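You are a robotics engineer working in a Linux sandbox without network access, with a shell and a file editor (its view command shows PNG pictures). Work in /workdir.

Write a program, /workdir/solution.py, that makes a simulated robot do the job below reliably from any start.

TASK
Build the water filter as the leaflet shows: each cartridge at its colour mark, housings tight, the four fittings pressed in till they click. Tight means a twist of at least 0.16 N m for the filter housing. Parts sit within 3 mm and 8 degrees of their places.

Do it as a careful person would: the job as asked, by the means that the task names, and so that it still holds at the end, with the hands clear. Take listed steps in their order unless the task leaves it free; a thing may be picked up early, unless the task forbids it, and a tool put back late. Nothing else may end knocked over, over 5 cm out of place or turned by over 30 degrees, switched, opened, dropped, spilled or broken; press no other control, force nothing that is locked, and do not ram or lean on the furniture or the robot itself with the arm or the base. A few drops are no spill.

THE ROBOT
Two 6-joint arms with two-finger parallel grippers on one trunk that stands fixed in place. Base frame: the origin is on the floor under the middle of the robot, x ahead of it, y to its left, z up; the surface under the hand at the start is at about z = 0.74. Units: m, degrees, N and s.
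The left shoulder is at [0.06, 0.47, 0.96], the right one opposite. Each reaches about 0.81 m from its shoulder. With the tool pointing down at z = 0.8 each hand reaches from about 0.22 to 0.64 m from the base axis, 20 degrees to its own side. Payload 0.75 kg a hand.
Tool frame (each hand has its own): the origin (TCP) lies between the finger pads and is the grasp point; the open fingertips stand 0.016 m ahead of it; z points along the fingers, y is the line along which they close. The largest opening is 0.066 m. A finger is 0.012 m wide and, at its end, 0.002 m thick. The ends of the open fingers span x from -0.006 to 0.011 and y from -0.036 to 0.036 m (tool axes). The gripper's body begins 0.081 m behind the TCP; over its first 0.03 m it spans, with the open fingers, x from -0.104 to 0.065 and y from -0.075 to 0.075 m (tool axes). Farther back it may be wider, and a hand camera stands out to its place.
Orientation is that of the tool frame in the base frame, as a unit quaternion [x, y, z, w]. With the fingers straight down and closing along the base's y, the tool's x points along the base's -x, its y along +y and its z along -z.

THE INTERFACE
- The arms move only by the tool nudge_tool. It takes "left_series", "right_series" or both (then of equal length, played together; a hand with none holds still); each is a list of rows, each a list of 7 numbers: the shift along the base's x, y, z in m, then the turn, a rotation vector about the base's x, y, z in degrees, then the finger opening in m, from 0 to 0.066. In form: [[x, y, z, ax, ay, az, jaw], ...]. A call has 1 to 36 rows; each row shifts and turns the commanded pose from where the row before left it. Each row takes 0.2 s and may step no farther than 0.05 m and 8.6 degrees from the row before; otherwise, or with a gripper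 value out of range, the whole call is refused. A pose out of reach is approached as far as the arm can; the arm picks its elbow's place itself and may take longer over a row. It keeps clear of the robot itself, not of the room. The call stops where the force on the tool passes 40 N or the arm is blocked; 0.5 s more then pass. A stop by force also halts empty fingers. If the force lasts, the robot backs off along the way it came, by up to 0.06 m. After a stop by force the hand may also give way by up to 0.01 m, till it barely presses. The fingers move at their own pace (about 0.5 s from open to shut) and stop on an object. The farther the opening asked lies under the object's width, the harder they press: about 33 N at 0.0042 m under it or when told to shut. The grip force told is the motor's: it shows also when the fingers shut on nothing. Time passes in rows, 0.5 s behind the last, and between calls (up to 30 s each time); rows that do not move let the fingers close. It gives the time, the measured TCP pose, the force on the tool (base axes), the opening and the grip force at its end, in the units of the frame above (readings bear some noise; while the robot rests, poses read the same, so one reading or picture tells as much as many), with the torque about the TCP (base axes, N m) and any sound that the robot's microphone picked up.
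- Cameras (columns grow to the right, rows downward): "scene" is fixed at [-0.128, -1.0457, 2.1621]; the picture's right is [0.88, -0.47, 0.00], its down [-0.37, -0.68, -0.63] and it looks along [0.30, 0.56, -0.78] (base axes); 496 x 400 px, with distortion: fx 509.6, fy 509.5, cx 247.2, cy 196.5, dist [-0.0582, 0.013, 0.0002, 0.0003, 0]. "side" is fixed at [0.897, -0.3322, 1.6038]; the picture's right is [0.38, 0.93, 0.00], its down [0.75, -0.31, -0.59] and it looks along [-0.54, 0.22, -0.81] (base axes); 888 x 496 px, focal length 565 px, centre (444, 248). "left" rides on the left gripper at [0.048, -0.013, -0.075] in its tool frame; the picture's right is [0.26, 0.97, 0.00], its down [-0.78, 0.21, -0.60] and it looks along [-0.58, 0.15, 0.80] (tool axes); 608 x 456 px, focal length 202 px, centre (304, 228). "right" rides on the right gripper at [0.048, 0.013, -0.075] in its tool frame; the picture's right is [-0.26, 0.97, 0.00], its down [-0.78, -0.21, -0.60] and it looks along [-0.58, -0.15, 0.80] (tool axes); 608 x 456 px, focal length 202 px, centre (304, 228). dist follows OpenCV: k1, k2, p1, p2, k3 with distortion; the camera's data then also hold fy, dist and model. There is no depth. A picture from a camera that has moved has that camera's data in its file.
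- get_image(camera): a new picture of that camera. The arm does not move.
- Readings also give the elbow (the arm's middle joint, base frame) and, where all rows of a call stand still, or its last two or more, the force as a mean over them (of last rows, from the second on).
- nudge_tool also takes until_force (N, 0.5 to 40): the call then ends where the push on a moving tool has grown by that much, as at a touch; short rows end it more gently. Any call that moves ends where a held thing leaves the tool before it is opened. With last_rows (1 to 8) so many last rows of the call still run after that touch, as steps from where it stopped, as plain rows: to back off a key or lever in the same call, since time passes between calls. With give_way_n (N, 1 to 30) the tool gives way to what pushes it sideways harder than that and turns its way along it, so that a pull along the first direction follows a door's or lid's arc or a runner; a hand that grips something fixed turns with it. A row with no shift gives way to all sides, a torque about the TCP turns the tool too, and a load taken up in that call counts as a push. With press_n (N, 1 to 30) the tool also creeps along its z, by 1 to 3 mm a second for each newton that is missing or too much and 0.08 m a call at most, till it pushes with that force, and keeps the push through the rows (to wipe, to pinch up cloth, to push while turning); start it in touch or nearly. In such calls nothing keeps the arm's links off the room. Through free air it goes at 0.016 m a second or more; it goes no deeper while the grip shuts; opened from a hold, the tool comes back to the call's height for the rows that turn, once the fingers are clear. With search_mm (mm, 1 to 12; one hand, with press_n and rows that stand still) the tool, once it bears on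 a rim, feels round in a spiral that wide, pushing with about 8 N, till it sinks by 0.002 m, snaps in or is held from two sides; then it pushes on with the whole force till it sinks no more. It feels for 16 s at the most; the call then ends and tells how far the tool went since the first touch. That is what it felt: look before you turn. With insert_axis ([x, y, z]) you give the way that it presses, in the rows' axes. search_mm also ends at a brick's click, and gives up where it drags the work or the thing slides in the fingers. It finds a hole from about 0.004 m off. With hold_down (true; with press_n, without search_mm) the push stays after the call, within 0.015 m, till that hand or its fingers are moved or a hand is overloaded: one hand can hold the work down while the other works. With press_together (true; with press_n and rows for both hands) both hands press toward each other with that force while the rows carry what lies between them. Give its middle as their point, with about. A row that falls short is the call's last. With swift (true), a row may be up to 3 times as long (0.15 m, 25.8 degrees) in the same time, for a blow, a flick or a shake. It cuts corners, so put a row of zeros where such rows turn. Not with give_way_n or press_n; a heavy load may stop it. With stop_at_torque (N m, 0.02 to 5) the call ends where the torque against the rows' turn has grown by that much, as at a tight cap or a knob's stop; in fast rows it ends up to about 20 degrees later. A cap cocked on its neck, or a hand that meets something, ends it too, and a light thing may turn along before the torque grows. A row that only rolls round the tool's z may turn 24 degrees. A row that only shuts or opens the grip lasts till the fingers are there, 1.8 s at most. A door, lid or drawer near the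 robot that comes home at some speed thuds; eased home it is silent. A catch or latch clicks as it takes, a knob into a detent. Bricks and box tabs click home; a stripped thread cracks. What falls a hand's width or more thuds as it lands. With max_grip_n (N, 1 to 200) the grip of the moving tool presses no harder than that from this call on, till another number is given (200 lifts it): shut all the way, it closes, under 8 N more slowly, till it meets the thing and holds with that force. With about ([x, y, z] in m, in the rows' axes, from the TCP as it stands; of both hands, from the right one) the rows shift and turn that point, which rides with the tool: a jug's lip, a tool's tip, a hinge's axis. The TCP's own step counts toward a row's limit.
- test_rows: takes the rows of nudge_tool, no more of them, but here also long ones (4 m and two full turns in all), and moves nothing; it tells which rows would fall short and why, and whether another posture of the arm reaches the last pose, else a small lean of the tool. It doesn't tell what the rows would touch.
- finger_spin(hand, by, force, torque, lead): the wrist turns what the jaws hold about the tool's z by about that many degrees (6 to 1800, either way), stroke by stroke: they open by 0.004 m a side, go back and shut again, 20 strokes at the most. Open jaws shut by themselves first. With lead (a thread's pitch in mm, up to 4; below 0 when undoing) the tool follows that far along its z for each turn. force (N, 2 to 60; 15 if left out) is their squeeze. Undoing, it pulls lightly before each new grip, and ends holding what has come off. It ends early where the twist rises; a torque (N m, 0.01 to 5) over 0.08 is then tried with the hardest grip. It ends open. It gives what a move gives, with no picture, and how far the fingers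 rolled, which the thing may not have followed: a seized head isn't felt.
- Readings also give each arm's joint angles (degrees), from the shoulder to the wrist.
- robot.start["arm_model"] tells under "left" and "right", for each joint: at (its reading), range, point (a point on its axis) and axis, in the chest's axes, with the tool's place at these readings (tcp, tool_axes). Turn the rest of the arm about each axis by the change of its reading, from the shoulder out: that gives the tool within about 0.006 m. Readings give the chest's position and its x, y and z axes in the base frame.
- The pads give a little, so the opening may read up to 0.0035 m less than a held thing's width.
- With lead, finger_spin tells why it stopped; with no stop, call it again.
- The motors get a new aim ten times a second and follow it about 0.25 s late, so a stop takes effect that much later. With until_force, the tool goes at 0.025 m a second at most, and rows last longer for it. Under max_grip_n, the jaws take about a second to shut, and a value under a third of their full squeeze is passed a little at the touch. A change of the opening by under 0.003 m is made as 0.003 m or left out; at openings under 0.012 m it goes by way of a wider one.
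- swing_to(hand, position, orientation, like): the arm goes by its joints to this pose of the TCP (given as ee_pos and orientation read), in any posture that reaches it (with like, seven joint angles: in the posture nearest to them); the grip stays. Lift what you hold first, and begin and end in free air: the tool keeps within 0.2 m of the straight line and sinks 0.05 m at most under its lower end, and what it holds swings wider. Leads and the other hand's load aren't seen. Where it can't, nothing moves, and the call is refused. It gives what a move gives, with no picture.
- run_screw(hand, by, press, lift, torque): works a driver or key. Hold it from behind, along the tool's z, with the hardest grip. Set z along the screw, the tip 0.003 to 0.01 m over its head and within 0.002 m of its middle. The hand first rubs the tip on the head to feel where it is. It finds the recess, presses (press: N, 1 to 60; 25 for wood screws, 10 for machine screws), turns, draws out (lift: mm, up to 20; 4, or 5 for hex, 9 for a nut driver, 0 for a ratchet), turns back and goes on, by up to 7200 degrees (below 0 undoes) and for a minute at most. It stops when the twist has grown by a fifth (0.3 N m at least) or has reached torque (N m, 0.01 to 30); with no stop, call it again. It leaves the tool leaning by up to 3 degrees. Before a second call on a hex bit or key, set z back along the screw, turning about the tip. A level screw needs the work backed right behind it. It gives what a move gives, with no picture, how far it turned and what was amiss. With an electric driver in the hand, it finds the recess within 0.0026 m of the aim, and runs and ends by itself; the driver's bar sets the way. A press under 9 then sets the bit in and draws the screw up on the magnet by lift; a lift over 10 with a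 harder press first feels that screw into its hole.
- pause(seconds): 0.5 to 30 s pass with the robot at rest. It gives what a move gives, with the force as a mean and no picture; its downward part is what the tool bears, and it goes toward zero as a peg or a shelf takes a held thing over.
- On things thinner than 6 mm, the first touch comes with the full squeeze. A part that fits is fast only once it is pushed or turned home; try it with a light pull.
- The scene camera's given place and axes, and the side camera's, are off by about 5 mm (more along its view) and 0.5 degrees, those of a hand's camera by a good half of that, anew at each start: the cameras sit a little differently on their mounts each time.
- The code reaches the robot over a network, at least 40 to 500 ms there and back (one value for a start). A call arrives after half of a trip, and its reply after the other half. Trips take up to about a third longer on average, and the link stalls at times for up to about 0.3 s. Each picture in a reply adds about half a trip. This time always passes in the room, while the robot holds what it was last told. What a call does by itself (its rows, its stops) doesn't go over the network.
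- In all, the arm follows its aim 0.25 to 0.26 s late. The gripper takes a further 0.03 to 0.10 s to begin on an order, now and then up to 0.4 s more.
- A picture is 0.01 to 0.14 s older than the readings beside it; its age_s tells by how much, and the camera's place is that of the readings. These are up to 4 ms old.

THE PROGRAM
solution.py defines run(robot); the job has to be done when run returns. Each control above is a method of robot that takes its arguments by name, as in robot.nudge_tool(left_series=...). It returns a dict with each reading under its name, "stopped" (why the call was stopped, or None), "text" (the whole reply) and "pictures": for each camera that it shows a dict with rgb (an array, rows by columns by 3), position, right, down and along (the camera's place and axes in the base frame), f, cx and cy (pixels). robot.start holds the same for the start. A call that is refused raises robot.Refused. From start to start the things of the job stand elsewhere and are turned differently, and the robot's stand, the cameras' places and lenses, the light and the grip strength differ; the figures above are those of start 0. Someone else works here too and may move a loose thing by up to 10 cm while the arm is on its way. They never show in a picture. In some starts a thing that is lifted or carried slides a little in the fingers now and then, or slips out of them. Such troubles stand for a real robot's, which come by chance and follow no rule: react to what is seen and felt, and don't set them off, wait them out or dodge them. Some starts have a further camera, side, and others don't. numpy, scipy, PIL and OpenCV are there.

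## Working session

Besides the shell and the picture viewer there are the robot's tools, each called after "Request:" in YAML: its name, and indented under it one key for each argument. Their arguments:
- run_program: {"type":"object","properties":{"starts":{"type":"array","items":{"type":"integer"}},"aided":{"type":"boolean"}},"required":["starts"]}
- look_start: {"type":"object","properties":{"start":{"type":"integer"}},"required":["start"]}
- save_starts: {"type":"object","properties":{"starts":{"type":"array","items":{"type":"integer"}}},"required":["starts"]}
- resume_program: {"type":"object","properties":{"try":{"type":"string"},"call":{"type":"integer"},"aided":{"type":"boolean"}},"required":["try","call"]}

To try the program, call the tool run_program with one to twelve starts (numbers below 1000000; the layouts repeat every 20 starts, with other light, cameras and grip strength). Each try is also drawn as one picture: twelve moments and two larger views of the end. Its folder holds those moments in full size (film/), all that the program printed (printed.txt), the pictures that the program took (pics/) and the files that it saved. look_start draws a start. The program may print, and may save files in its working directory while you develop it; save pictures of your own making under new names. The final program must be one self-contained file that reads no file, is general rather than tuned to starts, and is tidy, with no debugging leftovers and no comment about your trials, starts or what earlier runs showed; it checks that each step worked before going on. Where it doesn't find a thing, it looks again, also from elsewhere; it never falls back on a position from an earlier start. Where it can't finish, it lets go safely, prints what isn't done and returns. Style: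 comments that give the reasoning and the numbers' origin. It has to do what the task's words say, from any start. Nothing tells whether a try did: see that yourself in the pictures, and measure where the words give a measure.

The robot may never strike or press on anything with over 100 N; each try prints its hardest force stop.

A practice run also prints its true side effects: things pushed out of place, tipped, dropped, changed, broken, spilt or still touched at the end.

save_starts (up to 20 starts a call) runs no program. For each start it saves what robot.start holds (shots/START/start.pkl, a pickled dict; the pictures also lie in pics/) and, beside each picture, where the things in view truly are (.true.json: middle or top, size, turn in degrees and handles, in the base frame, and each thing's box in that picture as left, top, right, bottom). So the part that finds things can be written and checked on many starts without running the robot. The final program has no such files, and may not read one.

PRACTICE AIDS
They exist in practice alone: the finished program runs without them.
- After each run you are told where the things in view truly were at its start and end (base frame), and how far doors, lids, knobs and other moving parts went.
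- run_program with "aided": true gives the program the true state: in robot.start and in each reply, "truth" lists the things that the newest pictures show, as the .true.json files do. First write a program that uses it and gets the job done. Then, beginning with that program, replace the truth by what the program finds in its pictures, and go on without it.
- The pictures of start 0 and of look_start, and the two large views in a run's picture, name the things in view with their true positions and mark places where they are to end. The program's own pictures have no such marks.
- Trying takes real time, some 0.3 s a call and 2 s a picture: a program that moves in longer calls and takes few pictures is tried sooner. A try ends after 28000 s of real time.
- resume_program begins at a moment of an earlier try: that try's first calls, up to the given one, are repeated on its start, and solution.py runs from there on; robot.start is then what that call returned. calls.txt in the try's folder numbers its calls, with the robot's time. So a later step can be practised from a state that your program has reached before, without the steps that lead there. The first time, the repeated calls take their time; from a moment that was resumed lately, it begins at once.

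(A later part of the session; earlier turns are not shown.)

```bash
cd /workdir && wc -l src/*.py && cat src/a_base.py && cat src/e_arm.py
```

```text
   150 src/a_base.py
   207 src/b_view.py
   145 src/c_shapes.py
   218 src/d_parts.py
   277 src/e_arm.py
   186 src/f_plan.py
   287 src/g_sight.py
   136 src/h_skills.py
   397 src/i_job.py
  2003 total
from contextlib import suppress
from functools import cached_property
from itertools import chain, islice, product

import cv2
import numpy as np
from scipy.linalg import block_diag
from scipy.ndimage import gaussian_filter1d
from scipy.sparse.csgraph import dijkstra
from scipy.spatial import ConvexHull
from scipy.spatial.transform import Rotation


class Trouble(Exception):
    """A step did not work."""


# ------------------------------------------------------------------ geometry
# Lengths are in mm, angles in radians, poses are 4 x 4 matrices (or stacks of them).
DEG = np.pi / 180
X, Y, Z = np.eye(3)


def dot(a, b):
    return np.einsum('...i,...i', a, b)


def norm(v):
    return np.sqrt(dot(v, v))


def unit(v):
    return v / np.maximum(norm(v), 1e-12)[..., None]


def wrap(angle):
    return (angle + np.pi) % (2 * np.pi) - np.pi


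def shift(p):
    p = np.asarray(p, float)
    pose = np.tile(np.eye(4), p.shape[:-1] + (1, 1))
    pose[..., :3, 3] = p
    return pose


def turn(axis, angle=1.0):
    """Rotation by the vector axis * angle."""
    v = np.asarray(angle, float)[..., None] * np.asarray(axis, float)
    pose = shift(np.zeros_like(v))
    pose[..., :3, :3] = Rotation.from_rotvec(v.reshape(-1, 3)).as_matrix().reshape(v.shape + (3,))
    return pose


def invert(pose):
    out = pose.copy()
    out[..., :3, :3] = np.swapaxes(pose[..., :3, :3], -1, -2)
    out[..., :3, 3] = -np.einsum('...ji,...j->...i', pose[..., :3, :3], pose[..., :3, 3])
    return out


def place(pose):
    return pose[..., :3, 3]


def heading(pose):
    return np.arctan2(pose[1, 0], pose[0, 0])


def spin(pose, vectors):
    return vectors @ np.swapaxes(pose[..., :3, :3], -1, -2)


def carry(pose, points):
    return spin(pose, points) + (place(pose)[..., None, :] if np.ndim(points) > 1 else place(pose))


def difference(to, start):
    """Shift and rotation vector, in the outer axes, that take one pose to another."""
    rotation = to[..., :3, :3] @ np.swapaxes(start[..., :3, :3], -1, -2)
    return np.concatenate([place(to) - place(start), Rotation.from_matrix(rotation).as_rotvec()], -1)


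def moved(pose, step):
    """The inverse of difference."""
    step = np.asarray(step, float)
    return shift(place(pose) + step[..., :3]) @ turn(step[..., 3:]) @ shift(-place(pose)) @ pose


def about(point, axis, angle):
    return shift(point) @ turn(axis, angle) @ shift(-np.asarray(point, float))


def between(a, b, count):
    """Poses along the straight way from a (left out) to b."""
    return moved(a, np.linspace(0, 1, count + 1)[1:, None] * difference(b, a))


def axes(x, y, z, origin=(0, 0, 0)):
    pose = shift(origin)
    u, _, v = np.linalg.svd(np.array([x, y, z], float).T)
    pose[:3, :3] = u @ v
    return pose


# ---------------------------------------------------------------- kinematics
# From robot.start["arm_model"]: waist, shoulder, elbow, then a roll-pitch-roll wrist.
UPPER_ARM, FOREARM, HAND = np.array([59.6, 0, 300]), 300.0, 199.75
# Joint ranges that are used: short of the stops, of a straight elbow (11 degrees) and of a straight wrist.
LOW = np.array([-150, -95, 24, -160, 10, -168]) * DEG
HIGH = np.array([150, 66, 165, 160, 120, 168]) * DEG
# About how far the hand moves per radian of each joint.
LEVERS = np.array([600, 600, 450, 170, 220, 100])


def links(q):
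    """Elbow, wrist and tool poses in the shoulder's frame."""
    q = np.moveaxis(np.asarray(q, float), -1, 0)
    elbow = turn(Z, q[0]) @ turn(Y, q[1]) @ shift(UPPER_ARM) @ turn(Y, q[2])
    wrist = elbow @ shift(FOREARM * Z) @ turn(Z, q[3]) @ turn(Y, q[4])
    return elbow, wrist, wrist @ turn(Z, q[5]) @ shift(HAND * Z)


def forward(q):
    return links(q)[2]


def inverse(tool):
    """Joints for a tool pose in the shoulder's frame (elbow up, wrist pitch positive); NaN out of reach."""
    wrist = place(tool) - HAND * tool[..., :3, 2]
    reach, upper, crank = norm(wrist), norm(UPPER_ARM), np.arctan2(UPPER_ARM[0], UPPER_ARM[2])
    far = reach > upper + FOREARM
    q0 = np.arctan2(wrist[..., 1], wrist[..., 0])
    q1 = (np.arctan2(norm(wrist[..., :2]), wrist[..., 2]) - crank
          - np.arccos(np.clip((upper ** 2 + reach ** 2 - FOREARM ** 2) / (2 * upper * reach), -1, 1)))
    q2 = np.arccos(np.clip((reach ** 2 - upper ** 2 - FOREARM ** 2) / (2 * upper * FOREARM), -1, 1)) + crank
    m = turn(Y, -q1 - q2) @ turn(Z, -q0) @ tool
    q = np.stack([q0, q1, q2, np.arctan2(m[..., 1, 2], m[..., 0, 2]), np.arccos(np.clip(m[..., 2, 2], -1, 1)),
                  np.arctan2(m[..., 2, 1], -m[..., 2, 0])], -1)
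    return np.where(far[..., None], np.nan, q)


def jacobian(q):
    """The tool's shift and turn (rows) per radian of each joint (columns)."""
    return difference(forward(q + 1e-6 * np.eye(6)), forward(q)).T / 1e-6


def slack(q):
    """How far the joints are inside their ranges; below zero outside."""
    return np.nan_to_num(np.minimum(q - LOW, HIGH - q).min(-1), nan=-1.0)
# ------------------------------------------------------------------ the arms
SIDES = {'left': 1, 'right': -1}
# The hand cameras in their tool frames, as the readings have them.
MOUNTS = {'left': axes((0.2569, 0.9664, -0.0005), (-0.7753, 0.2058, -0.597), (-0.5769, 0.1538, 0.8022), (48.5, -13.0, -74.0)),
          'right': axes((-0.256, 0.9667, -0.0005), (-0.7754, -0.2055, -0.5971), (-0.5773, -0.1525, 0.8022), (48.1, 12.8, -74.6))}
# What may be wrong in the readings, as standard deviations: six joint zeros, the camera's place and turn on
# its mount, the shoulder's place (with the first guess of the board's) and its tilt.
ERRORS = np.r_[np.array([2, 1, 1, 3, 2.5, 3]) * DEG, [4] * 3, [0.3 * DEG] * 3, 12, 12, 5, [0.6 * DEG] * 2]
# What that model leaves unexplained in one picture's camera pose.
JITTER = np.diag(np.r_[[0.35] * 3, [0.07 * DEG] * 3] ** 2)
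# From readings at rest: each joint hangs behind its aim by so much per mm of gravity's lever, and friction holds
# it back by its play whichever way it moves. On top of that every move ends with a random scatter.
DROOP = np.array([0, 2.26, 2.0, 2.35, 1.8, -1.1]) * DEG / 1000
PLAY = np.array([0.27, 0.7, 0.44, 0.12, 0.1, 0.28]) * DEG
SCATTER = np.diag(np.r_[[0.6] * 3, [0.14 * DEG] * 3] ** 2)
# Torque per lag of each joint, from the force readings when pressing on the board (N m per degree).
STIFFNESS = np.array([1.1, 4.2, 3.8, 0.8, 1.65, 0.5]) / DEG
# Edges of a finger's outline in the tool frame, y counted from its inner face: two ends and the outward direction.
FINGER_EDGES = np.array([[(7.4, 0.06, 16.31), (1.0, -0.12, 15.91), (0, -0.3, 1)],
                         [(-2.6, 0.29, 12.75), (-15.48, 3.82, -23.72), (-1, -1, 0)],
                         [(9.06, 3.79, 12.51), (14.97, 16.24, -16.5), (1, 0.3, 0.3)]])


class Arm:
    """One arm: its calibration against the board, and motion that allows for the joints' friction."""

    def __init__(self, robot, name, world):
        self.robot, self.name, self.world, self.stand = robot, name, world, world.stand
        point = np.array(robot.start['arm_model'][name]['point'][1])
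        self.shoulder = shift(np.round(1000 * (point + robot.start['chest position'])))
        self.errors, self.spread = np.zeros(len(ERRORS)), np.diag(ERRORS ** 2)
        self.sights, self.finger_sights, self.gain = [], [], np.ones(3)
        self.jaw, self.rows = OPEN, []
        self.part = self.row = self.taken = self.held = None
        self.take(robot.start)
        self.lead = np.r_[np.zeros(6), PLAY]                            # learnt offsets and plays
        self.lead_spread = np.diag(np.r_[[0.03 * DEG] * 6, 0.2 * PLAY] ** 2)
        self.reset_aim()

    # -- where things truly are
    def base(self, errors=None):
        errors = self.errors if errors is None else errors
        return self.stand @ self.shoulder @ shift(errors[12:15]) @ turn(np.r_[errors[15:17], 0])

    def tool(self, q=None):
        return self.base() @ forward((self.q if q is None else q) + self.errors[:6])

    def mount(self, errors=None):
        return moved(MOUNTS[self.name], (self.errors if errors is None else errors)[6:12])

    def camera(self, q, errors):
        return self.base(errors) @ forward(q + errors[:6]) @ self.mount(errors)

    def joints(self, tool):
        return wrap(inverse(invert(self.base()) @ tool) - self.errors[:6])

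    def clearance(self, tools, jaw, without, limit):
        """The room round hand and forearm. A fingertip may come nearer to the ground than to other things."""
        centres, radii = hand_balls(tools, jaw, SIDES[self.name])
        elbow, wrist, _ = links(np.nan_to_num(inverse(invert(self.base()) @ tools)))
        forearm = place(wrist)[:, None] + np.array([0.2, 0.4, 0.6])[:, None] * place(elbow - wrist)[:, None]
        centres, radii = np.concatenate([centres, carry(self.base(), forearm)], 1), np.r_[radii, 45, 45, 45]
        low = self.world.ground(centres[:, radii < 3]) - radii[radii < 3]
        return np.where(low.min(1) > 0.7, self.world.distance(centres, radii, without, limit, ground=3).min(1), low.min(1))

    def camera_slope(self, q):
        pose = self.camera(q, self.errors)
        nudges = np.diag(ERRORS * 1e-3)
        return pose, np.array([difference(self.camera(q, self.errors + d), pose) / d.sum() for d in nudges]).T

    def look(self):
        """A picture whose camera is placed by the fixed edges in it; it also refines the calibration."""
        picture = self.robot.get_image(camera=self.name)['pictures'][self.name]
        q = inverse(invert(self.shoulder) @ camera_pose(picture) @ invert(MOUNTS[self.name]))
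        pose, slope = self.camera_slope(q)
        view = View(picture, pose)
        centres, radii = hand_balls(pose @ invert(self.mount()), self.width)
        view.fingers = centres[:2 * len(FINGER)], radii[:2 * len(FINGER)]
        spread = slope @ self.spread @ slope.T + JITTER
        world, slip = self.world, self.world.slip
        doubt = view.focal[0] * np.sqrt(np.trace(spread[3:, 3:])
                                        + (np.trace(spread[:3, :3]) + np.trace(world.slip_spread)) / 200 ** 2)    # pixels
        stages = [(40, (5, 3, 2), 6000), (12, (3, 2, 1.5), 500), (5, (1.5, 1), 0)]
        information, view.share = register(view, world, spread, stages[0 if doubt > 6 else 1 if doubt > 2 else 2:])
        if view.share > 0.3:
            firm = np.linalg.inv(world.slip_spread)
            own = np.linalg.inv(information + block_diag(1e-9 * np.eye(6), firm))[:6, :6]
            world.slip_spread = np.linalg.inv(information + block_diag(np.linalg.inv(spread), firm))[6:, 6:]
            self.sights.append((q, view.pose, np.linalg.inv(own + JITTER), slope))
            self.calibrate()
        else:
            view.move(pose)
            world.slide(slip)
        self.take(self.reply)
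        self.gain = balance(view, world, self.gain)
        return view

    def sight_fingers(self, view):
        """Finds the camera's place on its mount from the outline of the empty fingers."""
        share = np.linspace(0, 1, 9)[:, None]
        points, along, outward = (np.vstack(column) for column in zip(*[
            ((a + (b - a) * share + self.width / 2 * Y) * flip, (b - a + 0 * share) * flip, (out + 0 * share) * flip)
            for a, b, out in FINGER_EDGES for flip in ((1, 1, 1), (1, -1, 1))]))
        kept, view.pose = view.pose, self.mount()
        spread = self.spread[6:12, 6:12] + JITTER
        for span, widths, tries in ((30, (4, 2), 3000), (6, (2, 1), 0), (4, (1,), 0)):
            pixels, normal, gain = view.across(points, along, outward)
            steps, colours = profiles(view.image, pixels, normal, span)
            grey = np.sqrt(colours.mean(2))
            dark = np.roll(grey, 5, axis=1) < 0.55
            found, weight = peaks(steps, dark * 2 * gaussian_filter1d(grey, 1.5, axis=1, order=1) / 0.03)
            jacobian = -np.c_[gain, np.cross(points - view.eye, gain)]
            _, x, information, matched = align(found, weight, jacobian, difference(self.mount(), view.pose),
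                                               spread, widths, tries)
            view.pose = moved(view.pose, x)
        if matched.mean() > 0.5:
            self.finger_sights.append((difference(view.pose, MOUNTS[self.name]), information / 2))
            self.calibrate()
        view.pose = kept

    def calibrate(self):
        """Fits the errors to all sights; one that disagrees with the rest loses its weight."""
        self.sights = self.sights[:12] + self.sights[12:][-40:]
        q, poses, weights, slopes = (np.array(column) for column in zip(*self.sights))
        for step in range(4):
            information, pull = np.diag(ERRORS ** -2.0), -self.errors / ERRORS ** 2
            for mount, weight in self.finger_sights:
                information[6:12, 6:12] += weight
                pull[6:12] += weight @ (mount - self.errors[6:12])
            miss = difference(poses, self.camera(q, self.errors))
            trust = 1 / (1 + min(step, 1) * np.einsum('ni,nij,nj->n', miss, weights, miss) / 25)
            weighted = np.swapaxes(slopes, 1, 2) @ weights * trust[:, None, None]
            self.spread = np.linalg.inv(information + (weighted @ slopes).sum(0))
            self.errors = self.errors + self.spread @ (pull + np.einsum('nij,nj->i', weighted, miss))

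    # -- motion
    def take(self, reply):
        """Keeps this arm's readings."""
        pose = shift(1000 * np.array(reply[self.name + '_ee_pos']))
        pose[:3, :3] = Rotation.from_quat(reply[self.name + '_orientation']).as_matrix()
        self.q = inverse(invert(self.shoulder) @ pose)
        self.width = 1000 * reply[self.name + '_grip_width']
        self.twist = reply[self.name + '_wrist_torque'][2]
        self.reply = reply
        if self.part:
            self.part.pose = self.tool() @ self.held

    @staticmethod
    def lead_terms(q, way):
        """The droop, and what the plays are multiplied by. The shoulder's friction grows with its load."""
        elbow, wrist, tool = (pose[..., :3, :] for pose in links(q))
        hand = place(tool) - place(wrist)
        levers = np.stack([np.cross(axis, lever)[..., 2] for axis, lever in (
            (Z, hand), (elbow[..., 1], place(wrist)), (elbow[..., 1], place(wrist) - place(elbow)),
            (elbow[..., 2], hand), (wrist[..., 1], hand), (tool[..., 2], 100 * tool[..., 0]))], -1)
        return DROOP * levers, way * np.where(np.arange(6) == 1, 0.15 + np.abs(levers) / 590, 1)

    def aim_for(self, q, way):
        droop, friction = self.lead_terms(q, way)
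        return q + droop + self.lead[:6] + friction * self.lead[6:]

    def reset_aim(self):
        """Rows only add to the robot's commanded pose; this makes it known without moving the arm."""
        self.aim = forward(self.aim_for(self.q, 0))
        pose = self.shoulder @ self.aim
        self.take(self.robot.swing_to(hand=self.name, position=(place(pose) / 1000).tolist(),
                                      orientation=Rotation.from_matrix(pose[:3, :3]).as_quat().tolist(),
                                      like=self.reply[self.name + '_joint angles']))

    def queue(self, aims):
        """Adds rows that command these joint aims to those that wait to be sent."""
        units = np.repeat([1000, DEG], 3)
        for pose in forward(np.array(aims)):
            step = difference(pose, self.aim)
            for goal in between(self.aim, pose, int(max(norm(step[:3]) / 49, norm(step[3:]) / (8.5 * DEG))) + 1):
                row = (difference(goal, self.aim) / units).round(4)     # as the robot will round it
                self.rows.append([*row.tolist(), round(self.jaw / 1000, 4)])
                self.aim = moved(self.aim, row * units)

    def send(self, may_stop=False, **options):
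        """Runs the rows that wait and gives the reply. A stop is trouble unless it is looked for."""
        rows, self.rows = self.rows, []
        for k in range(0, len(rows), 36):
            self.take(self.robot.nudge_tool(**{self.name + '_series': rows[k:k + 36]}, **options))
            stopped = self.reply['stopped'] or next((key for key in self.reply if 'out of reach' in key), None)
            if stopped:
                reply = self.reply
                self.reset_aim()
                if not may_stop:
                    raise Trouble(f'the {self.name} arm stopped: {stopped}')
                return reply
        return self.reply

    def follow(self, path, pace=1.0, rest=3, free=True, bend=0, **options):
        """Runs through joint positions at so much of the top speed. Each aim leads its joint by the friction."""
        path = np.vstack([self.q, path])
        if np.isnan(path).any():
            raise Trouble(f'out of the {self.name} arm\'s reach')
        poses = forward(path)
        steps = difference(poses[1:], poses[:-1])
        cost = np.max([norm(steps[:, :3]) / 42, norm(steps[:, 3:]) / (7.5 * DEG),
                       np.abs(np.diff(path, axis=0)).max(1) / (10 * DEG)], axis=0) / pace + 1e-6
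        clock = np.r_[0, np.cumsum(cost)]
        # The waist overshoots after a sudden stop, so the speed falls off over the last rows.
        for count in range(1, 999):
            speed = np.minimum(np.minimum((np.arange(count) + 1) / 2, 1), 0.07 * 2.0 ** np.minimum(np.arange(count)[::-1], 9) / pace)
            if speed.sum() >= clock[-1]:
                break
        marks = np.r_[0, np.cumsum(speed)] / speed.sum() * clock[-1]
        path = np.stack([np.interp(marks, clock, joint) for joint in path.T], -1)
        ways, reach, turned = [np.zeros(6)], path[0], path[0]
        for q in path[1:]:
            going = np.abs(q - reach) > 0.03 * DEG
            ways.append(np.where(going, np.sign(q - reach), ways[-1]))
            turned = np.where(ways[-1] == ways[-2], turned, reach)
            reach = np.where(going, q, reach)
        ways[0] = ways[1]                                              # the first row only takes up the play
        aims = self.aim_for(path, np.array(ways)) + bend
        self.queue([*aims] + [aims[-1]] * rest)
        reply = self.send(**options)
        if free and rest >= 2:
            self.learn_lead(ways[-1], np.abs(reach - turned) > 0.8 * DEG)
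        return reply

    def learn_lead(self, way, went):
        """A Kalman step for the joints that have moved clearly one way."""
        scatter = np.linalg.inv(jacobian(self.q))[went]
        terms = np.c_[np.eye(6), np.diag(self.lead_terms(self.q, way)[1])][went]
        surprise = wrap(inverse(self.aim) - self.aim_for(self.q, way))[went]
        self.lead_spread[:6, :6] += (0.008 * DEG) ** 2 * np.eye(6)
        doubt = np.linalg.inv(terms @ self.lead_spread @ terms.T + scatter @ SCATTER @ scatter.T
                              + (0.04 * DEG) ** 2 * np.eye(went.sum()))
        if surprise @ doubt @ surprise < 40:                            # else the hand has touched something
            gain = self.lead_spread @ terms.T @ doubt
            self.lead = self.lead + gain @ surprise
            self.lead_spread = self.lead_spread - gain @ terms @ self.lead_spread

    def line(self, tool, pace=0.3, **options):
        """Moves the tool straight to a pose."""
        step = difference(tool, self.tool())
        count = int(max(norm(step[:3]) / 5, norm(step[3:]) / (3 * DEG))) + 1
        return self.follow(self.joints(between(self.tool(), tool, count)), pace, **options)

    def settle(self, tool, within, weights=(1, 1, 0.4)):
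        """Moves again while the scatter leaves a miss; its upright part matters less."""
        for _ in range(3):
            if norm((place(tool) - place(self.tool())) * weights) > within:
                self.line(tool, rest=2)

    def relax(self):
        """The next move first takes away what the aims push with."""
        self.queue([self.aim_for(self.q, 0)] * 2)

    def bend(self, force, point, twist=(0, 0, 0)):
        """How far the aims must lead the joints for the hand to push with this force (N) at this point."""
        moment = np.cross(point - place(self.tool()), force) / 1000 + twist
        wrench = spin(invert(self.base()), np.array([force / 1000, moment])).ravel()
        return wrench @ jacobian(self.q) / STIFFNESS

    def grip(self, jaw):
        """The next move first brings the fingers to this opening."""
        self.jaw = float(np.clip(jaw, 0, OPEN))
        self.queue([inverse(self.aim)])

    def holds(self, width):
        """Whether the fingers have shut on something of this width; the pads give by up to 3.5 mm."""
        return max(width - 5, 1.5) < self.width < width + 2.5

    def hold(self, part):
        """From now on the part goes with the hand: as it was taken, till a picture tells better."""
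        self.part = part
        self.taken = self.held = invert(self.tool()) @ part.pose

    def regard(self, turned):
        """Counts the held part as so turned in its own frame."""
        self.taken, self.held = self.taken @ turned, self.held @ turned
        self.take(self.reply)
```

```bash
cd /workdir && cat src/h_skills.py
```

```text
# -------------------------------------------------------------------- skills
# Where a part that has met a rim is tried next (mm): the fits have about 1 mm of play, and the aim errs by as much.
TAPS = [(0, 0, 0), (0, 0, 0)] + [spin(turn(Z, k * 137.5 * DEG), 0.8 * np.sqrt(k) * X) for k in range(2, 12)]
# A housing stands on its thread 9 mm above the seal and is home after three turns.
THREAD, HOME = 9.0, 1080 * DEG


def travel(arm, tool):
    arm.follow(*way(arm.world, arm, arm.joints(tool)))


def aim(arm, spot, height=0.0, offset=0.0):
    """The tool pose that puts the held part so far above a spot."""
    return shift(height * Z + offset) @ spot.pose @ invert(arm.held)


def above(part, spot):
    return (place(part.pose) - place(spot.pose))[2]


def push(arm, tool, force, pace=0.15, **options):
    """Moves the held part to where it may touch, bearing down on it with this force."""
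    arm.world.jolt(0.15)
    return arm.line(tool, pace, rest=2, free=False, bend=arm.bend(-force * Z, place(arm.part.pose)), **options)


def inspect(arm):
    """Finds how the part sits in the fingers: about as it was taken, or slipped."""
    part, world = arm.part, arm.world
    if not arm.holds(part.kind.width[arm.row]):
        raise Trouble(f'the {part.kind.name} slipped out of the fingers')
    view = arm.look()
    pads, taken = arm.tool() @ shift(PAD + 10 * Z), arm.tool() @ arm.taken
    give = doubt(pads, taken, (0.5, 0.3, 0.5), (0.7, 1, 0.7))
    if part.kind is SEAL:                                               # it droops from the pinch
        pinch = axes(np.cross(pads[:3, 1], taken[:3, 2]), pads[:3, 1], taken[:3, 2], place(pads))
        give = doubt(pinch, taken, (0.5, 0.3, 1.2), (2.5, 3, 0.7))
    near = fit(world, [view], part, taken, give, (2.5, 1.2))
    far = fit(world, [view], part, taken, doubt(pads, taken, (4, 0.5, 4), (3, 10, 3)), (12, 6, 2.5, 1.2))
    # A free fit gains up to 0.13 by chance. Too little of the spout is in view to go by.
    if part.kind is not SPOUT and far[0] > max(near[0] + 0.15, 0.4 if part.kind is SEAL else 0.5):
        part.pose = far[1]
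        arm.hold(part)
    elif part.kind is not SPOUT and near[0] > 0.25:
        part.pose, arm.held = near[1], invert(arm.tool()) @ near[1]
    if part.kind is METER:
        arm.regard(read_dial(world, [view], part))


def let_go(arm, jaw, back):
    """Opens the fingers and draws them back."""
    arm.relax()
    arm.part = None
    arm.grip(jaw)
    tools = arm.tool() @ shift(-np.linspace(back, 0, 6)[:, None] * Z)
    arm.line(tools[np.argmax(slack(arm.joints(tools)) > -4 * DEG)], 0.5, rest=2)


def insert(arm, spot):
    """Lowers the held part into its fit. Where it stays on the rim it is lifted and tried a little aside."""
    for count, offset in enumerate(TAPS):
        arm.line(aim(arm, spot, spot.depth + 2.5, offset), rest=2)
        if count % 4 == 1:
            arm.world.jolt(0.5)
            inspect(arm)
        arm.settle(aim(arm, spot, spot.depth + 2.5, offset), 0.8)
        push(arm, aim(arm, spot, max(spot.depth - 7, 0), offset), 1.5)
        if above(arm.part, spot) < spot.depth - 3:
            inspect(arm)
            if above(arm.part, spot) < spot.depth - 2.5 and norm(place(arm.part.pose - spot.pose)[:2]) < 4:
                return
    arm.line(aim(arm, spot, spot.lift))
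    raise Trouble(f'the {arm.part.kind.name} does not go in')


def lower(arm, spot):
    """Puts the held part down on the board or into a loose fit."""
    if spot.depth:
        insert(arm, spot)
    if above(arm.part, spot) > 1.5:
        push(arm, aim(arm, spot), 1)


def press(arm, spot):
    """Pushes a fitting home, harder and harder till it clicks; that takes 12 to 18 N."""
    insert(arm, spot)
    for force in (5, 12, 18, 24, 30, 36):
        reply = push(arm, aim(arm, spot), force, may_stop=True)
        if 'snap' in str(reply.get('heard')):
            arm.part.fitted = True
            push(arm, aim(arm, spot), force / 2, may_stop=True)
        if arm.part.fitted or reply['stopped']:
            return


def hook(arm, spot):
    """Puts a seal over its neck like a tyre: the far side first, drawn against the neck, then the pinched side."""
    def at(out, height, tilt):
        far = -unit(spin(spot.pose, carry(invert(arm.held), FINGERTIP)) * [1, 1, 0])
        return shift(out * far + height * Z) @ about(place(spot.pose) + 24 * far, np.cross(Z, far), tilt * DEG) @ aim(arm, spot)

    lean = next((lean for lean in (18, 14, 11) if slack(arm.joints(at(4, 8, lean))) > -3 * DEG), 8)
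    for _ in range(3):
        arm.line(at(4, 8, lean), rest=2)
        inspect(arm)
        arm.settle(at(4, 8, lean), 1)
        # The far side dips only so far that the flanks stay above the rim.
        for out, height, tilt, force in ((4, -lean / 4, lean, 0), (-2, -lean / 4, lean, 0), (-1, -5, 0, 1.5)):
            push(arm, at(out, height, tilt), force)
        # Now the inner fingertip bears on the rim; if the seal does instead, the fingertip is 3.5 mm higher.
        centres, radii = hand_balls(arm.tool(), arm.width)
        if (centres[:, 2] - radii)[radii < 5].min() < NECK_TOP + 2.2:
            break


def tamp(arm, seat):
    """A seal can cock and jam on its way down; the fingertips, astride the neck, push it on."""
    tool = shift(place(seat.pose) + 12 * Z - carry(arm.tool(), FINGERTIP)) @ arm.tool()
    arm.grip(51)
    arm.line(shift(22 * Z) @ tool, rest=2)
    arm.settle(shift(22 * Z) @ tool, 1)
    arm.world.jolt(0.5)
    arm.line(tool, 0.15, rest=2, free=False, bend=arm.bend(-2 * Z, place(seat.pose)))
    arm.line(shift(45 * Z) @ tool, rest=2)


def sweep(arm, seat, grasp, to, turned, pace, **options):
    """Turns the hand round a housing's axis to an azimuth; clockwise it sinks with the thread. Gives the angle gone."""
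    def azimuth():
        return heading(invert(seat.pose) @ arm.tool() @ invert(grasp))

    start = azimuth()
    angles = np.linspace(start, to, int(abs(to - start) / (3 * DEG)) + 2)[1:]
    heights = THREAD * np.maximum(1 - (turned + np.maximum(start - angles, 0)) / HOME, 0)
    reply = arm.follow(arm.joints(shift(heights[:, None] * Z) @ seat.pose @ turn(Z, angles) @ grasp), pace, free=False, **options)
    return start - azimuth(), reply
```

```bash
cd /workdir && cat src/i_job.py
```

```text
# ------------------------------------------------------------------- the job
PARK = np.array([0, -30, 115, 0, 80, 0]) * DEG
# The left hand's poses for a look round (the right hand's are mirrored): place, then in degrees the heading
# away from the arm's own, the lean from upright, and the roll. They vary so as to calibrate the arm.
SURVEY = [((20, 150, 230), 0, 5, 0), ((60, 90, 190), 20, 30, 0), ((40, 120, 210), -20, 15, 70), ((110, 60, 190), -25, 45, 0),
          ((210, 230, 220), 0, 25, -50), ((200, 360, 220), 10, 20, 20), ((30, 420, 200), 20, 10, -30), ((-10, 290, 200), 0, 10, 0)]
# Parts with telling colours are sought first, so that they are masked when the others are.
STOCK = [CARTRIDGES[2], *[PLUG] * 3, *[HOUSING] * 3, CARTRIDGES[1], *[SEAL] * 3, CARTRIDGES[0], WHEEL, ELBOW, METER, SPOUT]
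SURE = 0.65                                                            # look-alikes reach a quality of 0.6 at most


def outlook(arm, at, swing, lean, roll):
    """A survey pose, drawn back towards the shoulder till it is in reach."""
    side = SIDES[arm.name]
    at = np.array(at) * [1, side, 1]
    away = unit((at - place(arm.base())) * [1, 1, 0])
    tools = (shift(at - np.arange(0, 300, 20)[:, None] * away) @ turn(Z, np.arctan2(away[1], away[0]) + side * swing * DEG)
             @ turn(Y, np.pi - lean * DEG) @ turn(Z, side * roll * DEG))
    return tools[np.argmax(slack(arm.joints(tools)) > 0)]


def workspace(points, margin=0):
    return (np.abs(points[..., 0] - 160) < 240 + margin) & (np.abs(points[..., 1]) < 560 + margin)


class Job:
    def __init__(self, robot):
        fixed = [name for name in robot.start['pictures'] if name not in SIDES]
        pictures = [robot.start['pictures'][name] for name in fixed]
        for _ in range(3):
            stand, share = find_board([View(picture, camera_pose(picture)) for picture in pictures])
            if share > 0.4:
                break
            pictures = [robot.get_image(camera=name)['pictures'][name] for name in fixed]
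        else:
            raise Trouble('the board is not in sight')
        self.world, self.faults = World(stand), (Trouble, robot.Refused)
        self.arms = [Arm(robot, name, self.world) for name in SIDES]

    def park(self, *arms):
        for arm in arms:
            if np.abs(arm.q - PARK).max() > 3 * DEG:
                travel(arm, arm.tool(PARK))

    def move(self, arm, tool):
        """One arm works at a time; the other waits in front of its shoulder."""
        self.park(*[other for other in self.arms if other is not arm])
        travel(arm, tool)

    # -- finding the parts
    def survey(self):
        """Calibrates both arms and finds the leaflet, the marks and every part."""
        views, world = [], self.world
        for arm in self.arms:
            arm.sight_fingers(arm.look())
            arm.follow(np.linspace(arm.q, PARK, 30)[1:])
        for arm in self.arms:
            for pose in SURVEY:
                arm.follow(np.linspace(arm.q, arm.joints(outlook(arm, *pose)), 30)[1:])
                views.append(arm.look())
                arm.sight_fingers(views[-1])
            arm.follow(np.linspace(arm.q, PARK, 30)[1:])
        find_leaflet(world, views)
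        for kind in STOCK:
            world.parts.append(Part(kind, shift(-999 * Z)))
            self.seek(world.parts[-1], views, zone=workspace)
        for part in world.parts:
            if part.quality < 0.9:
                self.seek(part, views, [part.pose], workspace)
            if part.quality < SURE:
                part.lost, part.misses = True, 2
        for part in world.parts:
            if part.lost:
                self.hunt(part)
        closer = islice(self.looks((MANIFOLD[0][0] - 30, 55, 0)), 5)
        while not read_marks(world, views):
            views.append(next(closer, None))
            if not views[-1]:
                raise Trouble('the colour marks are not to be read')
        self.marks = read_marks(world, views)

    def looks(self, target, without=()):
        """Pictures of a point from above, each from another side."""
        for arm, tool in vantages(self.world, self.arms, np.array(target), without):
            self.move(arm, tool)
            yield arm.look()

    def seek(self, part, views, hints=(), zone=None):
        part.quality, part.pose, part.spread = find(self.world, views, part, hints, zone)
        if part.kind is METER:
            part.oriented = False
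            part.pose = part.pose @ read_dial(self.world, views, part)
        if part.kind is SPOUT and part.pose[2, 2] > 0.95:                # a hole fixes its stem better than pictures do
            for holder in SPOUT_HOLDERS:
                pose = holder_spot(self.world, holder, turn(Z, heading(part.pose))).pose @ about(8 * Z, Y, 4 * DEG)
                if norm(place(pose - part.pose)) < 8:
                    part.pose = pose

    def confirm(self, part, view):
        """Whether the part is where it is thought to be; if so, its pose is refined."""
        if presence(self.world, view, part) < 0.3:
            return False
        spread = part.spread + doubt(shift(part.middle), part.pose, (1, 1, 0.2), (0.5, 0.5, 2))
        if part.kind is not SPOUT:                                      # chrome from the side misleads
            _, part.pose, part.spread = fit(self.world, [view], part, part.pose, spread, (5, 2.5, 1.2))
        if part.kind is METER:
            part.pose = part.pose @ read_dial(self.world, [view], part)
        return True

    def gone(self, part, view):
        """Whether a loose part ought to be in plain view and is not: someone may have put it in the hand's way."""
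        return (not (part.fitted or part.verified or part.lost) and norm(part.middle - view.eye) < 280
                and view.sees(carry(part.pose, part.shape.skin), self.world, [part]).mean() > 0.6
                and colour_score([Evidence(view, self.world, part)], part.shape, part.pose[None])[0] < -0.2
                and presence(self.world, view, part) < 0.2)

    def hunt(self, part, hints=()):
        """Looks for a part: from above where it was, then from more and more places, nearest first."""
        last, views = np.maximum(part.middle, (-np.inf, -np.inf, 0)), []

        def rounds():
            for arm, tool in sorted(((arm, outlook(arm, *pose)) for arm in self.arms for pose in SURVEY),
                                    key=lambda station: norm(place(station[1]) - last)):
                self.move(arm, tool)
                yield arm.look()

        hints = [part.pose, *hints]
        for view in chain(islice(self.looks(last, [part]), 2), rounds()):
            views.append(view)
            if len(views) in (2, 4, 8, 16):
                self.seek(part, views, hints, workspace)
                found = part.quality > SURE + 0.16 - 0.015 * len(views)
                if not found and (part.misses < 2 or len(views) == 16):
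                    # In shade, or white on white, only an outline shows. That will do where the part is expected.
                    self.seek(part, views[:2], hints)
                    found = any(presence(self.world, view, part) > 0.3 for view in views[:2])
                if found:
                    part.lost, part.verified = False, True
                    return
        part.lost = True
        raise Trouble(f'the {part.kind.name} is not to be found')

    # -- moving them
    def pick(self, arm, part, row):
        """Takes the part, unless the look from just above shows that the plan no longer fits."""
        kind = part.kind
        grasp = kind.grasps[row, grasp_costs(self.world, arm, part, Spot(part.pose))[row].argmin()]
        planned, back = part.pose @ grasp, shift(-kind.back[row] * Z)
        arm.jaw, arm.row = kind.jaw[row], row
        self.move(arm, planned @ back)
        view = arm.look()
        if not (self.confirm(part, view) or part.verified):
            return self.hunt(part)
        for other in self.world.parts:
            if other is not part and self.gone(other, view):
                return self.hunt(other)
        tool = part.pose @ grasp
        change = difference(tool, planned)
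        if norm(change[:3]) > 6 or norm(change[3:]) > 8 * DEG:
            return
        arm.settle(tool @ back, 2.5)
        arm.line(tool, rest=2)
        arm.settle(tool, 1.4, 1)
        arm.grip(0)
        arm.send(max_grip_n=200)
        part.verified = False
        # The jaws centre a part between them; a seal also rolls till the pinch is on its diameter.
        miss = place(arm.tool() - tool)
        part.pose = shift(miss * [1, 1, 0] if kind is SEAL else miss @ tool[:3, 1] * tool[:3, 1]) @ part.pose
        arm.hold(part)
        if arm.holds(kind.width[row]):
            arm.line(shift(28 * Z) @ arm.tool(), 0.4, rest=2)
        inspect(arm)

    def hover(self, arm, spot):
        """Carries the held part above a spot. Gives whether it can be put there the way it now sits in the hand."""
        for _ in range(3):
            costs = placing_costs(self.world, arm, spot)
            if np.isinf(costs.min()):
                break
            miss = difference(arm.part.pose, shift(spot.lift * Z) @ spot.pose)
            if np.isfinite(costs[0]) and norm(miss[:3]) < 8 and norm(miss[3:]) < 10 * DEG:
                arm.settle(aim(arm, spot, spot.lift), 3)
                return True
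            arm.regard(invert(arm.part.kind.symmetry[costs.argmin()]))
            self.move(arm, aim(arm, spot, spot.lift))
            inspect(arm)
        return False

    def put(self, arm, spot, skill):
        part = arm.part
        skill(arm, spot)
        let_go(arm, part.kind.jaw[arm.row], part.kind.back[arm.row])
        part.pose = spot.pose if spot.world else resting(self.world, part.shape, spot.pose)
        part.spread = doubt(part.pose, part.pose, (1.5, 1.5, 1), (3, 3, 5))

    def bring(self, part, goal, skill, patience=2):
        """Takes a part to its goal, by stopovers if need be, and puts it in with the skill. Plans anew after each step."""
        spots, enough = [goal], 8
        for _ in range(20):
            upright = part.pose[2, 2] > 0.9 and not any(arm.part for arm in self.arms)
            if part.lost or (upright and not part.verified and (part.kind is SPOUT or not part.oriented)):
                self.hunt(part)
            try:
                enough, arm, row, spots = route(self.world, self.arms, part, goal, spots[:-1], enough + 1)
            except Blocked:
                if not patience or any(arm.part for arm in self.arms):
                    raise
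                self.make_room(part, goal, patience - 1)
                continue
            if not arm.part:
                self.pick(arm, part, row)
            elif self.hover(arm, spots[0]):
                spot = spots.pop(0)
                final = spot is goal and (part.oriented or skill is lower)
                self.put(arm, spot, skill if final else lower)
                if final:
                    return arm
        raise Trouble(f'the {part.kind.name} does not get to its place')

    def possible(self, part, goal, without):
        """Whether the part could be brought to its goal if some others were gone."""
        parts, self.world.parts = self.world.parts, [other for other in self.world.parts if other not in without]
        try:
            return bool(route(self.world, self.arms, part, goal, enough=40))
        except Blocked:
            return False
        finally:
            self.world.parts = parts

    def effort(self, part, goal):
        """The cost of bringing a part in one go; where that cannot be, a high one."""
        here, there = (np.array([grasp_costs(self.world, arm, part, spot).min(1) for arm in self.arms])
                       for spot in (Spot(part.pose), goal))
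        return goal.cost + min((here + there).min(), 30 + here.min())

    def make_room(self, part, goal, patience):
        """Puts aside a loose part that keeps this one from its goal."""
        near = sorted((other for other in self.world.parts if other is not part and not other.fitted),
                      key=lambda other: norm(other.middle - [part.middle, place(goal.pose)]).min() - other.shape.radius)[:4]
        for count, other in enumerate(near):
            if self.possible(part, goal, near[:count + 1]):
                home = other.pose
                for spot in sorted(islice(stopovers(self.world, other), 40), key=lambda spot: self.effort(other, spot))[:12]:
                    other.pose = spot.pose
                    helps = self.possible(part, goal, near[:count])
                    other.pose = home
                    if helps:
                        return self.bring(other, spot, lower, patience)
        raise Blocked(f'no room to bring the {part.kind.name} to its place')

    def recover(self):
        """After trouble: a part that is still held is put down, to be taken anew, and a hand near the work backs off."""
        for arm in self.arms:
            part, arm.rows = arm.part, []
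            arm.reset_aim()
            if part and not part.fitted and arm.holds(part.kind.width[arm.row]):
                spot = min(islice(stopovers(self.world, part), 80),
                           key=lambda spot: spot.cost + spot.depth / 4 + placing_costs(self.world, arm, spot).min())
                if not self.hover(arm, spot):
                    raise Trouble(f'no place to put down the {part.kind.name}')
                self.put(arm, spot, lower)
            elif part or arm.clearance(arm.tool()[None], arm.width, [], 20)[0] < 12:
                let_go(arm, arm.width + 14, 45)
                if part and not part.fitted:
                    part.lost, part.misses = True, part.misses + 1

    def persist(self, action, *arguments):
        """Tries something up to five times."""
        for attempt in range(5):
            try:
                if attempt:
                    self.recover()
                return action(*arguments)
            except self.faults as trouble:
                last = trouble
        raise last

    # -- the steps
    def check(self, arm, part, seat):
        """Makes sure by pictures that the part is on its seat. A seal may hang askew at the top of the neck."""
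        def seated():
            return norm(part.middle - carry(seat.pose, part.shape.middle)) < 5 and abs(part.pose[2, 2]) > 0.98

        def glance():
            self.seek(part, [arm.look()], [seat.pose, *askew])
            return part.quality > 0.3 and seated()

        askew = [seat.pose @ yaw @ shift(up * Z) @ turn(Y, tilt * DEG)
                 for yaw in TURNS[::3] for up, tilt in ((16, 20), (14, 9)) if part.kind is SEAL]
        if glance():
            return
        if part.kind is SEAL:
            tamp(arm, seat)
            if glance():
                return
        part.pose = seat.pose
        self.hunt(part, askew)
        if not seated():
            raise Trouble(f'the {part.kind.name} does not sit right')

    def install(self, part, goal, skill):
        """Brings a part to its place and makes sure that it sits there. A seal drops from the rim to the deck."""
        seat = Spot(shift((DECK - NECK_TOP) * Z) @ goal.local, world=self.world) if skill is hook else goal
        if not part.fitted:
            arm = self.bring(part, goal, skill)
            part.pose = seat.pose
            if skill is press and not part.fitted:
                raise Trouble(f'the {part.kind.name} did not click')
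            if skill is not press and part.kind is not HOUSING:
                self.check(arm, part, seat)
        part.pose, part.fitted = seat.pose, True

    def screw(self, housing, neck):
        """Turns a housing on in brisk strokes, and for the last part in short slow ones, till it is tight."""
        world, seat = self.world, Spot(shift(neck + 40 * Z), world=self.world)
        arm, grasp, longest = best_stroke(world, self.arms, seat)
        start = shift(THREAD * max(1 - housing.turned / HOME, 0) * Z) @ seat.pose @ grasp
        arm.jaw = OPEN
        self.move(arm, start @ shift(-50 * Z))
        arm.look()
        arm.line(start, rest=2)
        while housing.turned < HOME + 500 * DEG:
            left = HOME - 50 * DEG - housing.turned
            brisk = left > 30 * DEG
            half = min(longest, left if brisk else 50 * DEG) / 2
            sweep(arm, seat, grasp, half, housing.turned, 1, rest=2)
            world.jolt(0.3)
            arm.look()
            arm.grip(0)
            angle, reply = sweep(arm, seat, grasp, -half, housing.turned, 1 if brisk else 0.32, rest=1, may_stop=True,
                                 bend=arm.bend(-2 * Z, place(seat.pose)),
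                                 stop_at_torque=0.5 if brisk else 0.2, max_grip_n=200 if brisk else 20)
            if not arm.holds(52):
                raise Trouble('missed the housing')
            housing.turned += angle
            if reply['stopped'] and self.tight(arm, seat, grasp, half - angle, housing):
                let_go(arm, OPEN, 50)
                housing.pose = seat.pose
                world.jolt(2)
                next(self.looks(carry(world.manifold, np.array([*SOCKETS['meter'], DECK]))))
                return
            arm.relax()
            arm.grip(OPEN)
        raise Trouble('the housing does not get tight')

    def tight(self, arm, seat, grasp, azimuth, housing):
        sweep(arm, seat, grasp, azimuth - 3 * DEG, housing.turned, 0.2, rest=4)
        return arm.twist > 0.28

    def steps(self):
        """The leaflet's steps in their order: kind of part, spot and skill. The middle neck is the hardest to get at."""
        def spot(at, z, lift, depth, yaw=0):
            return Spot(shift((*at[:2], z)) @ turn(Z, yaw * DEG), lift, depth, world=self.world)

        necks, marks = ([row[k] for k in (1, 0, 2)] for row in (NECKS, self.marks))
        return ([(SEAL, spot(neck, NECK_TOP, 17, 0), hook) for neck in necks]
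                + [(mark, spot(neck, 36, 32, 22), lower) for neck, mark in zip(necks, marks)]
                + [(PLUG, spot(neck, 108, 22, 12), lower) for neck in necks]
                + [(HOUSING, spot(neck, 40 + THREAD, 92, 5.4), lower) for neck in necks]
                + [(ELBOW, spot(SOCKETS['elbow'], 31.6, 26, 16, 180), press), (METER, spot(SOCKETS['meter'], 31.6, 26, 16), press),
                   (SPOUT, spot(SOCKETS['spout'], 31, 26, 16, -90), press), (WHEEL, spot(SOCKETS['wheel'], 40, 23, 13), press)])

    def do(self, kind, goal, skill):
        part = min((part for part in self.world.parts if part.kind is kind and not part.fitted),
                   key=lambda part: self.effort(part, goal))
        self.persist(self.install, part, goal, skill)
        if kind is HOUSING:
            self.persist(self.screw, part, place(goal.local) * [1, 1, 0])

    def retire(self):
        """Leaves the hands empty and clear of the work. A part for which no place is found goes straight down."""
        if any(arm.part for arm in self.arms):
            with suppress(*self.faults):
                self.persist(self.recover)
        for arm in self.arms:
            with suppress(*self.faults):
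                if arm.part:
                    arm.line(aim(arm, Spot(resting(self.world, arm.part.shape, arm.part.pose))), may_stop=True, until_force=15)
                    let_go(arm, arm.width + 14, 45)
                self.persist(self.park, arm)


def run(robot):
    job, steps = None, None
    try:
        job = Job(robot)
        job.survey()
        steps = job.steps()
        while steps:
            job.do(*steps[0])
            steps.pop(0)
        print('The filter is built.')
    except (Trouble, robot.Refused) as trouble:
        print(f'Stopped: {trouble}. Not done:', ', '.join(step[0].name for step in steps) if steps else 'everything')
    if job:
        job.retire()
```

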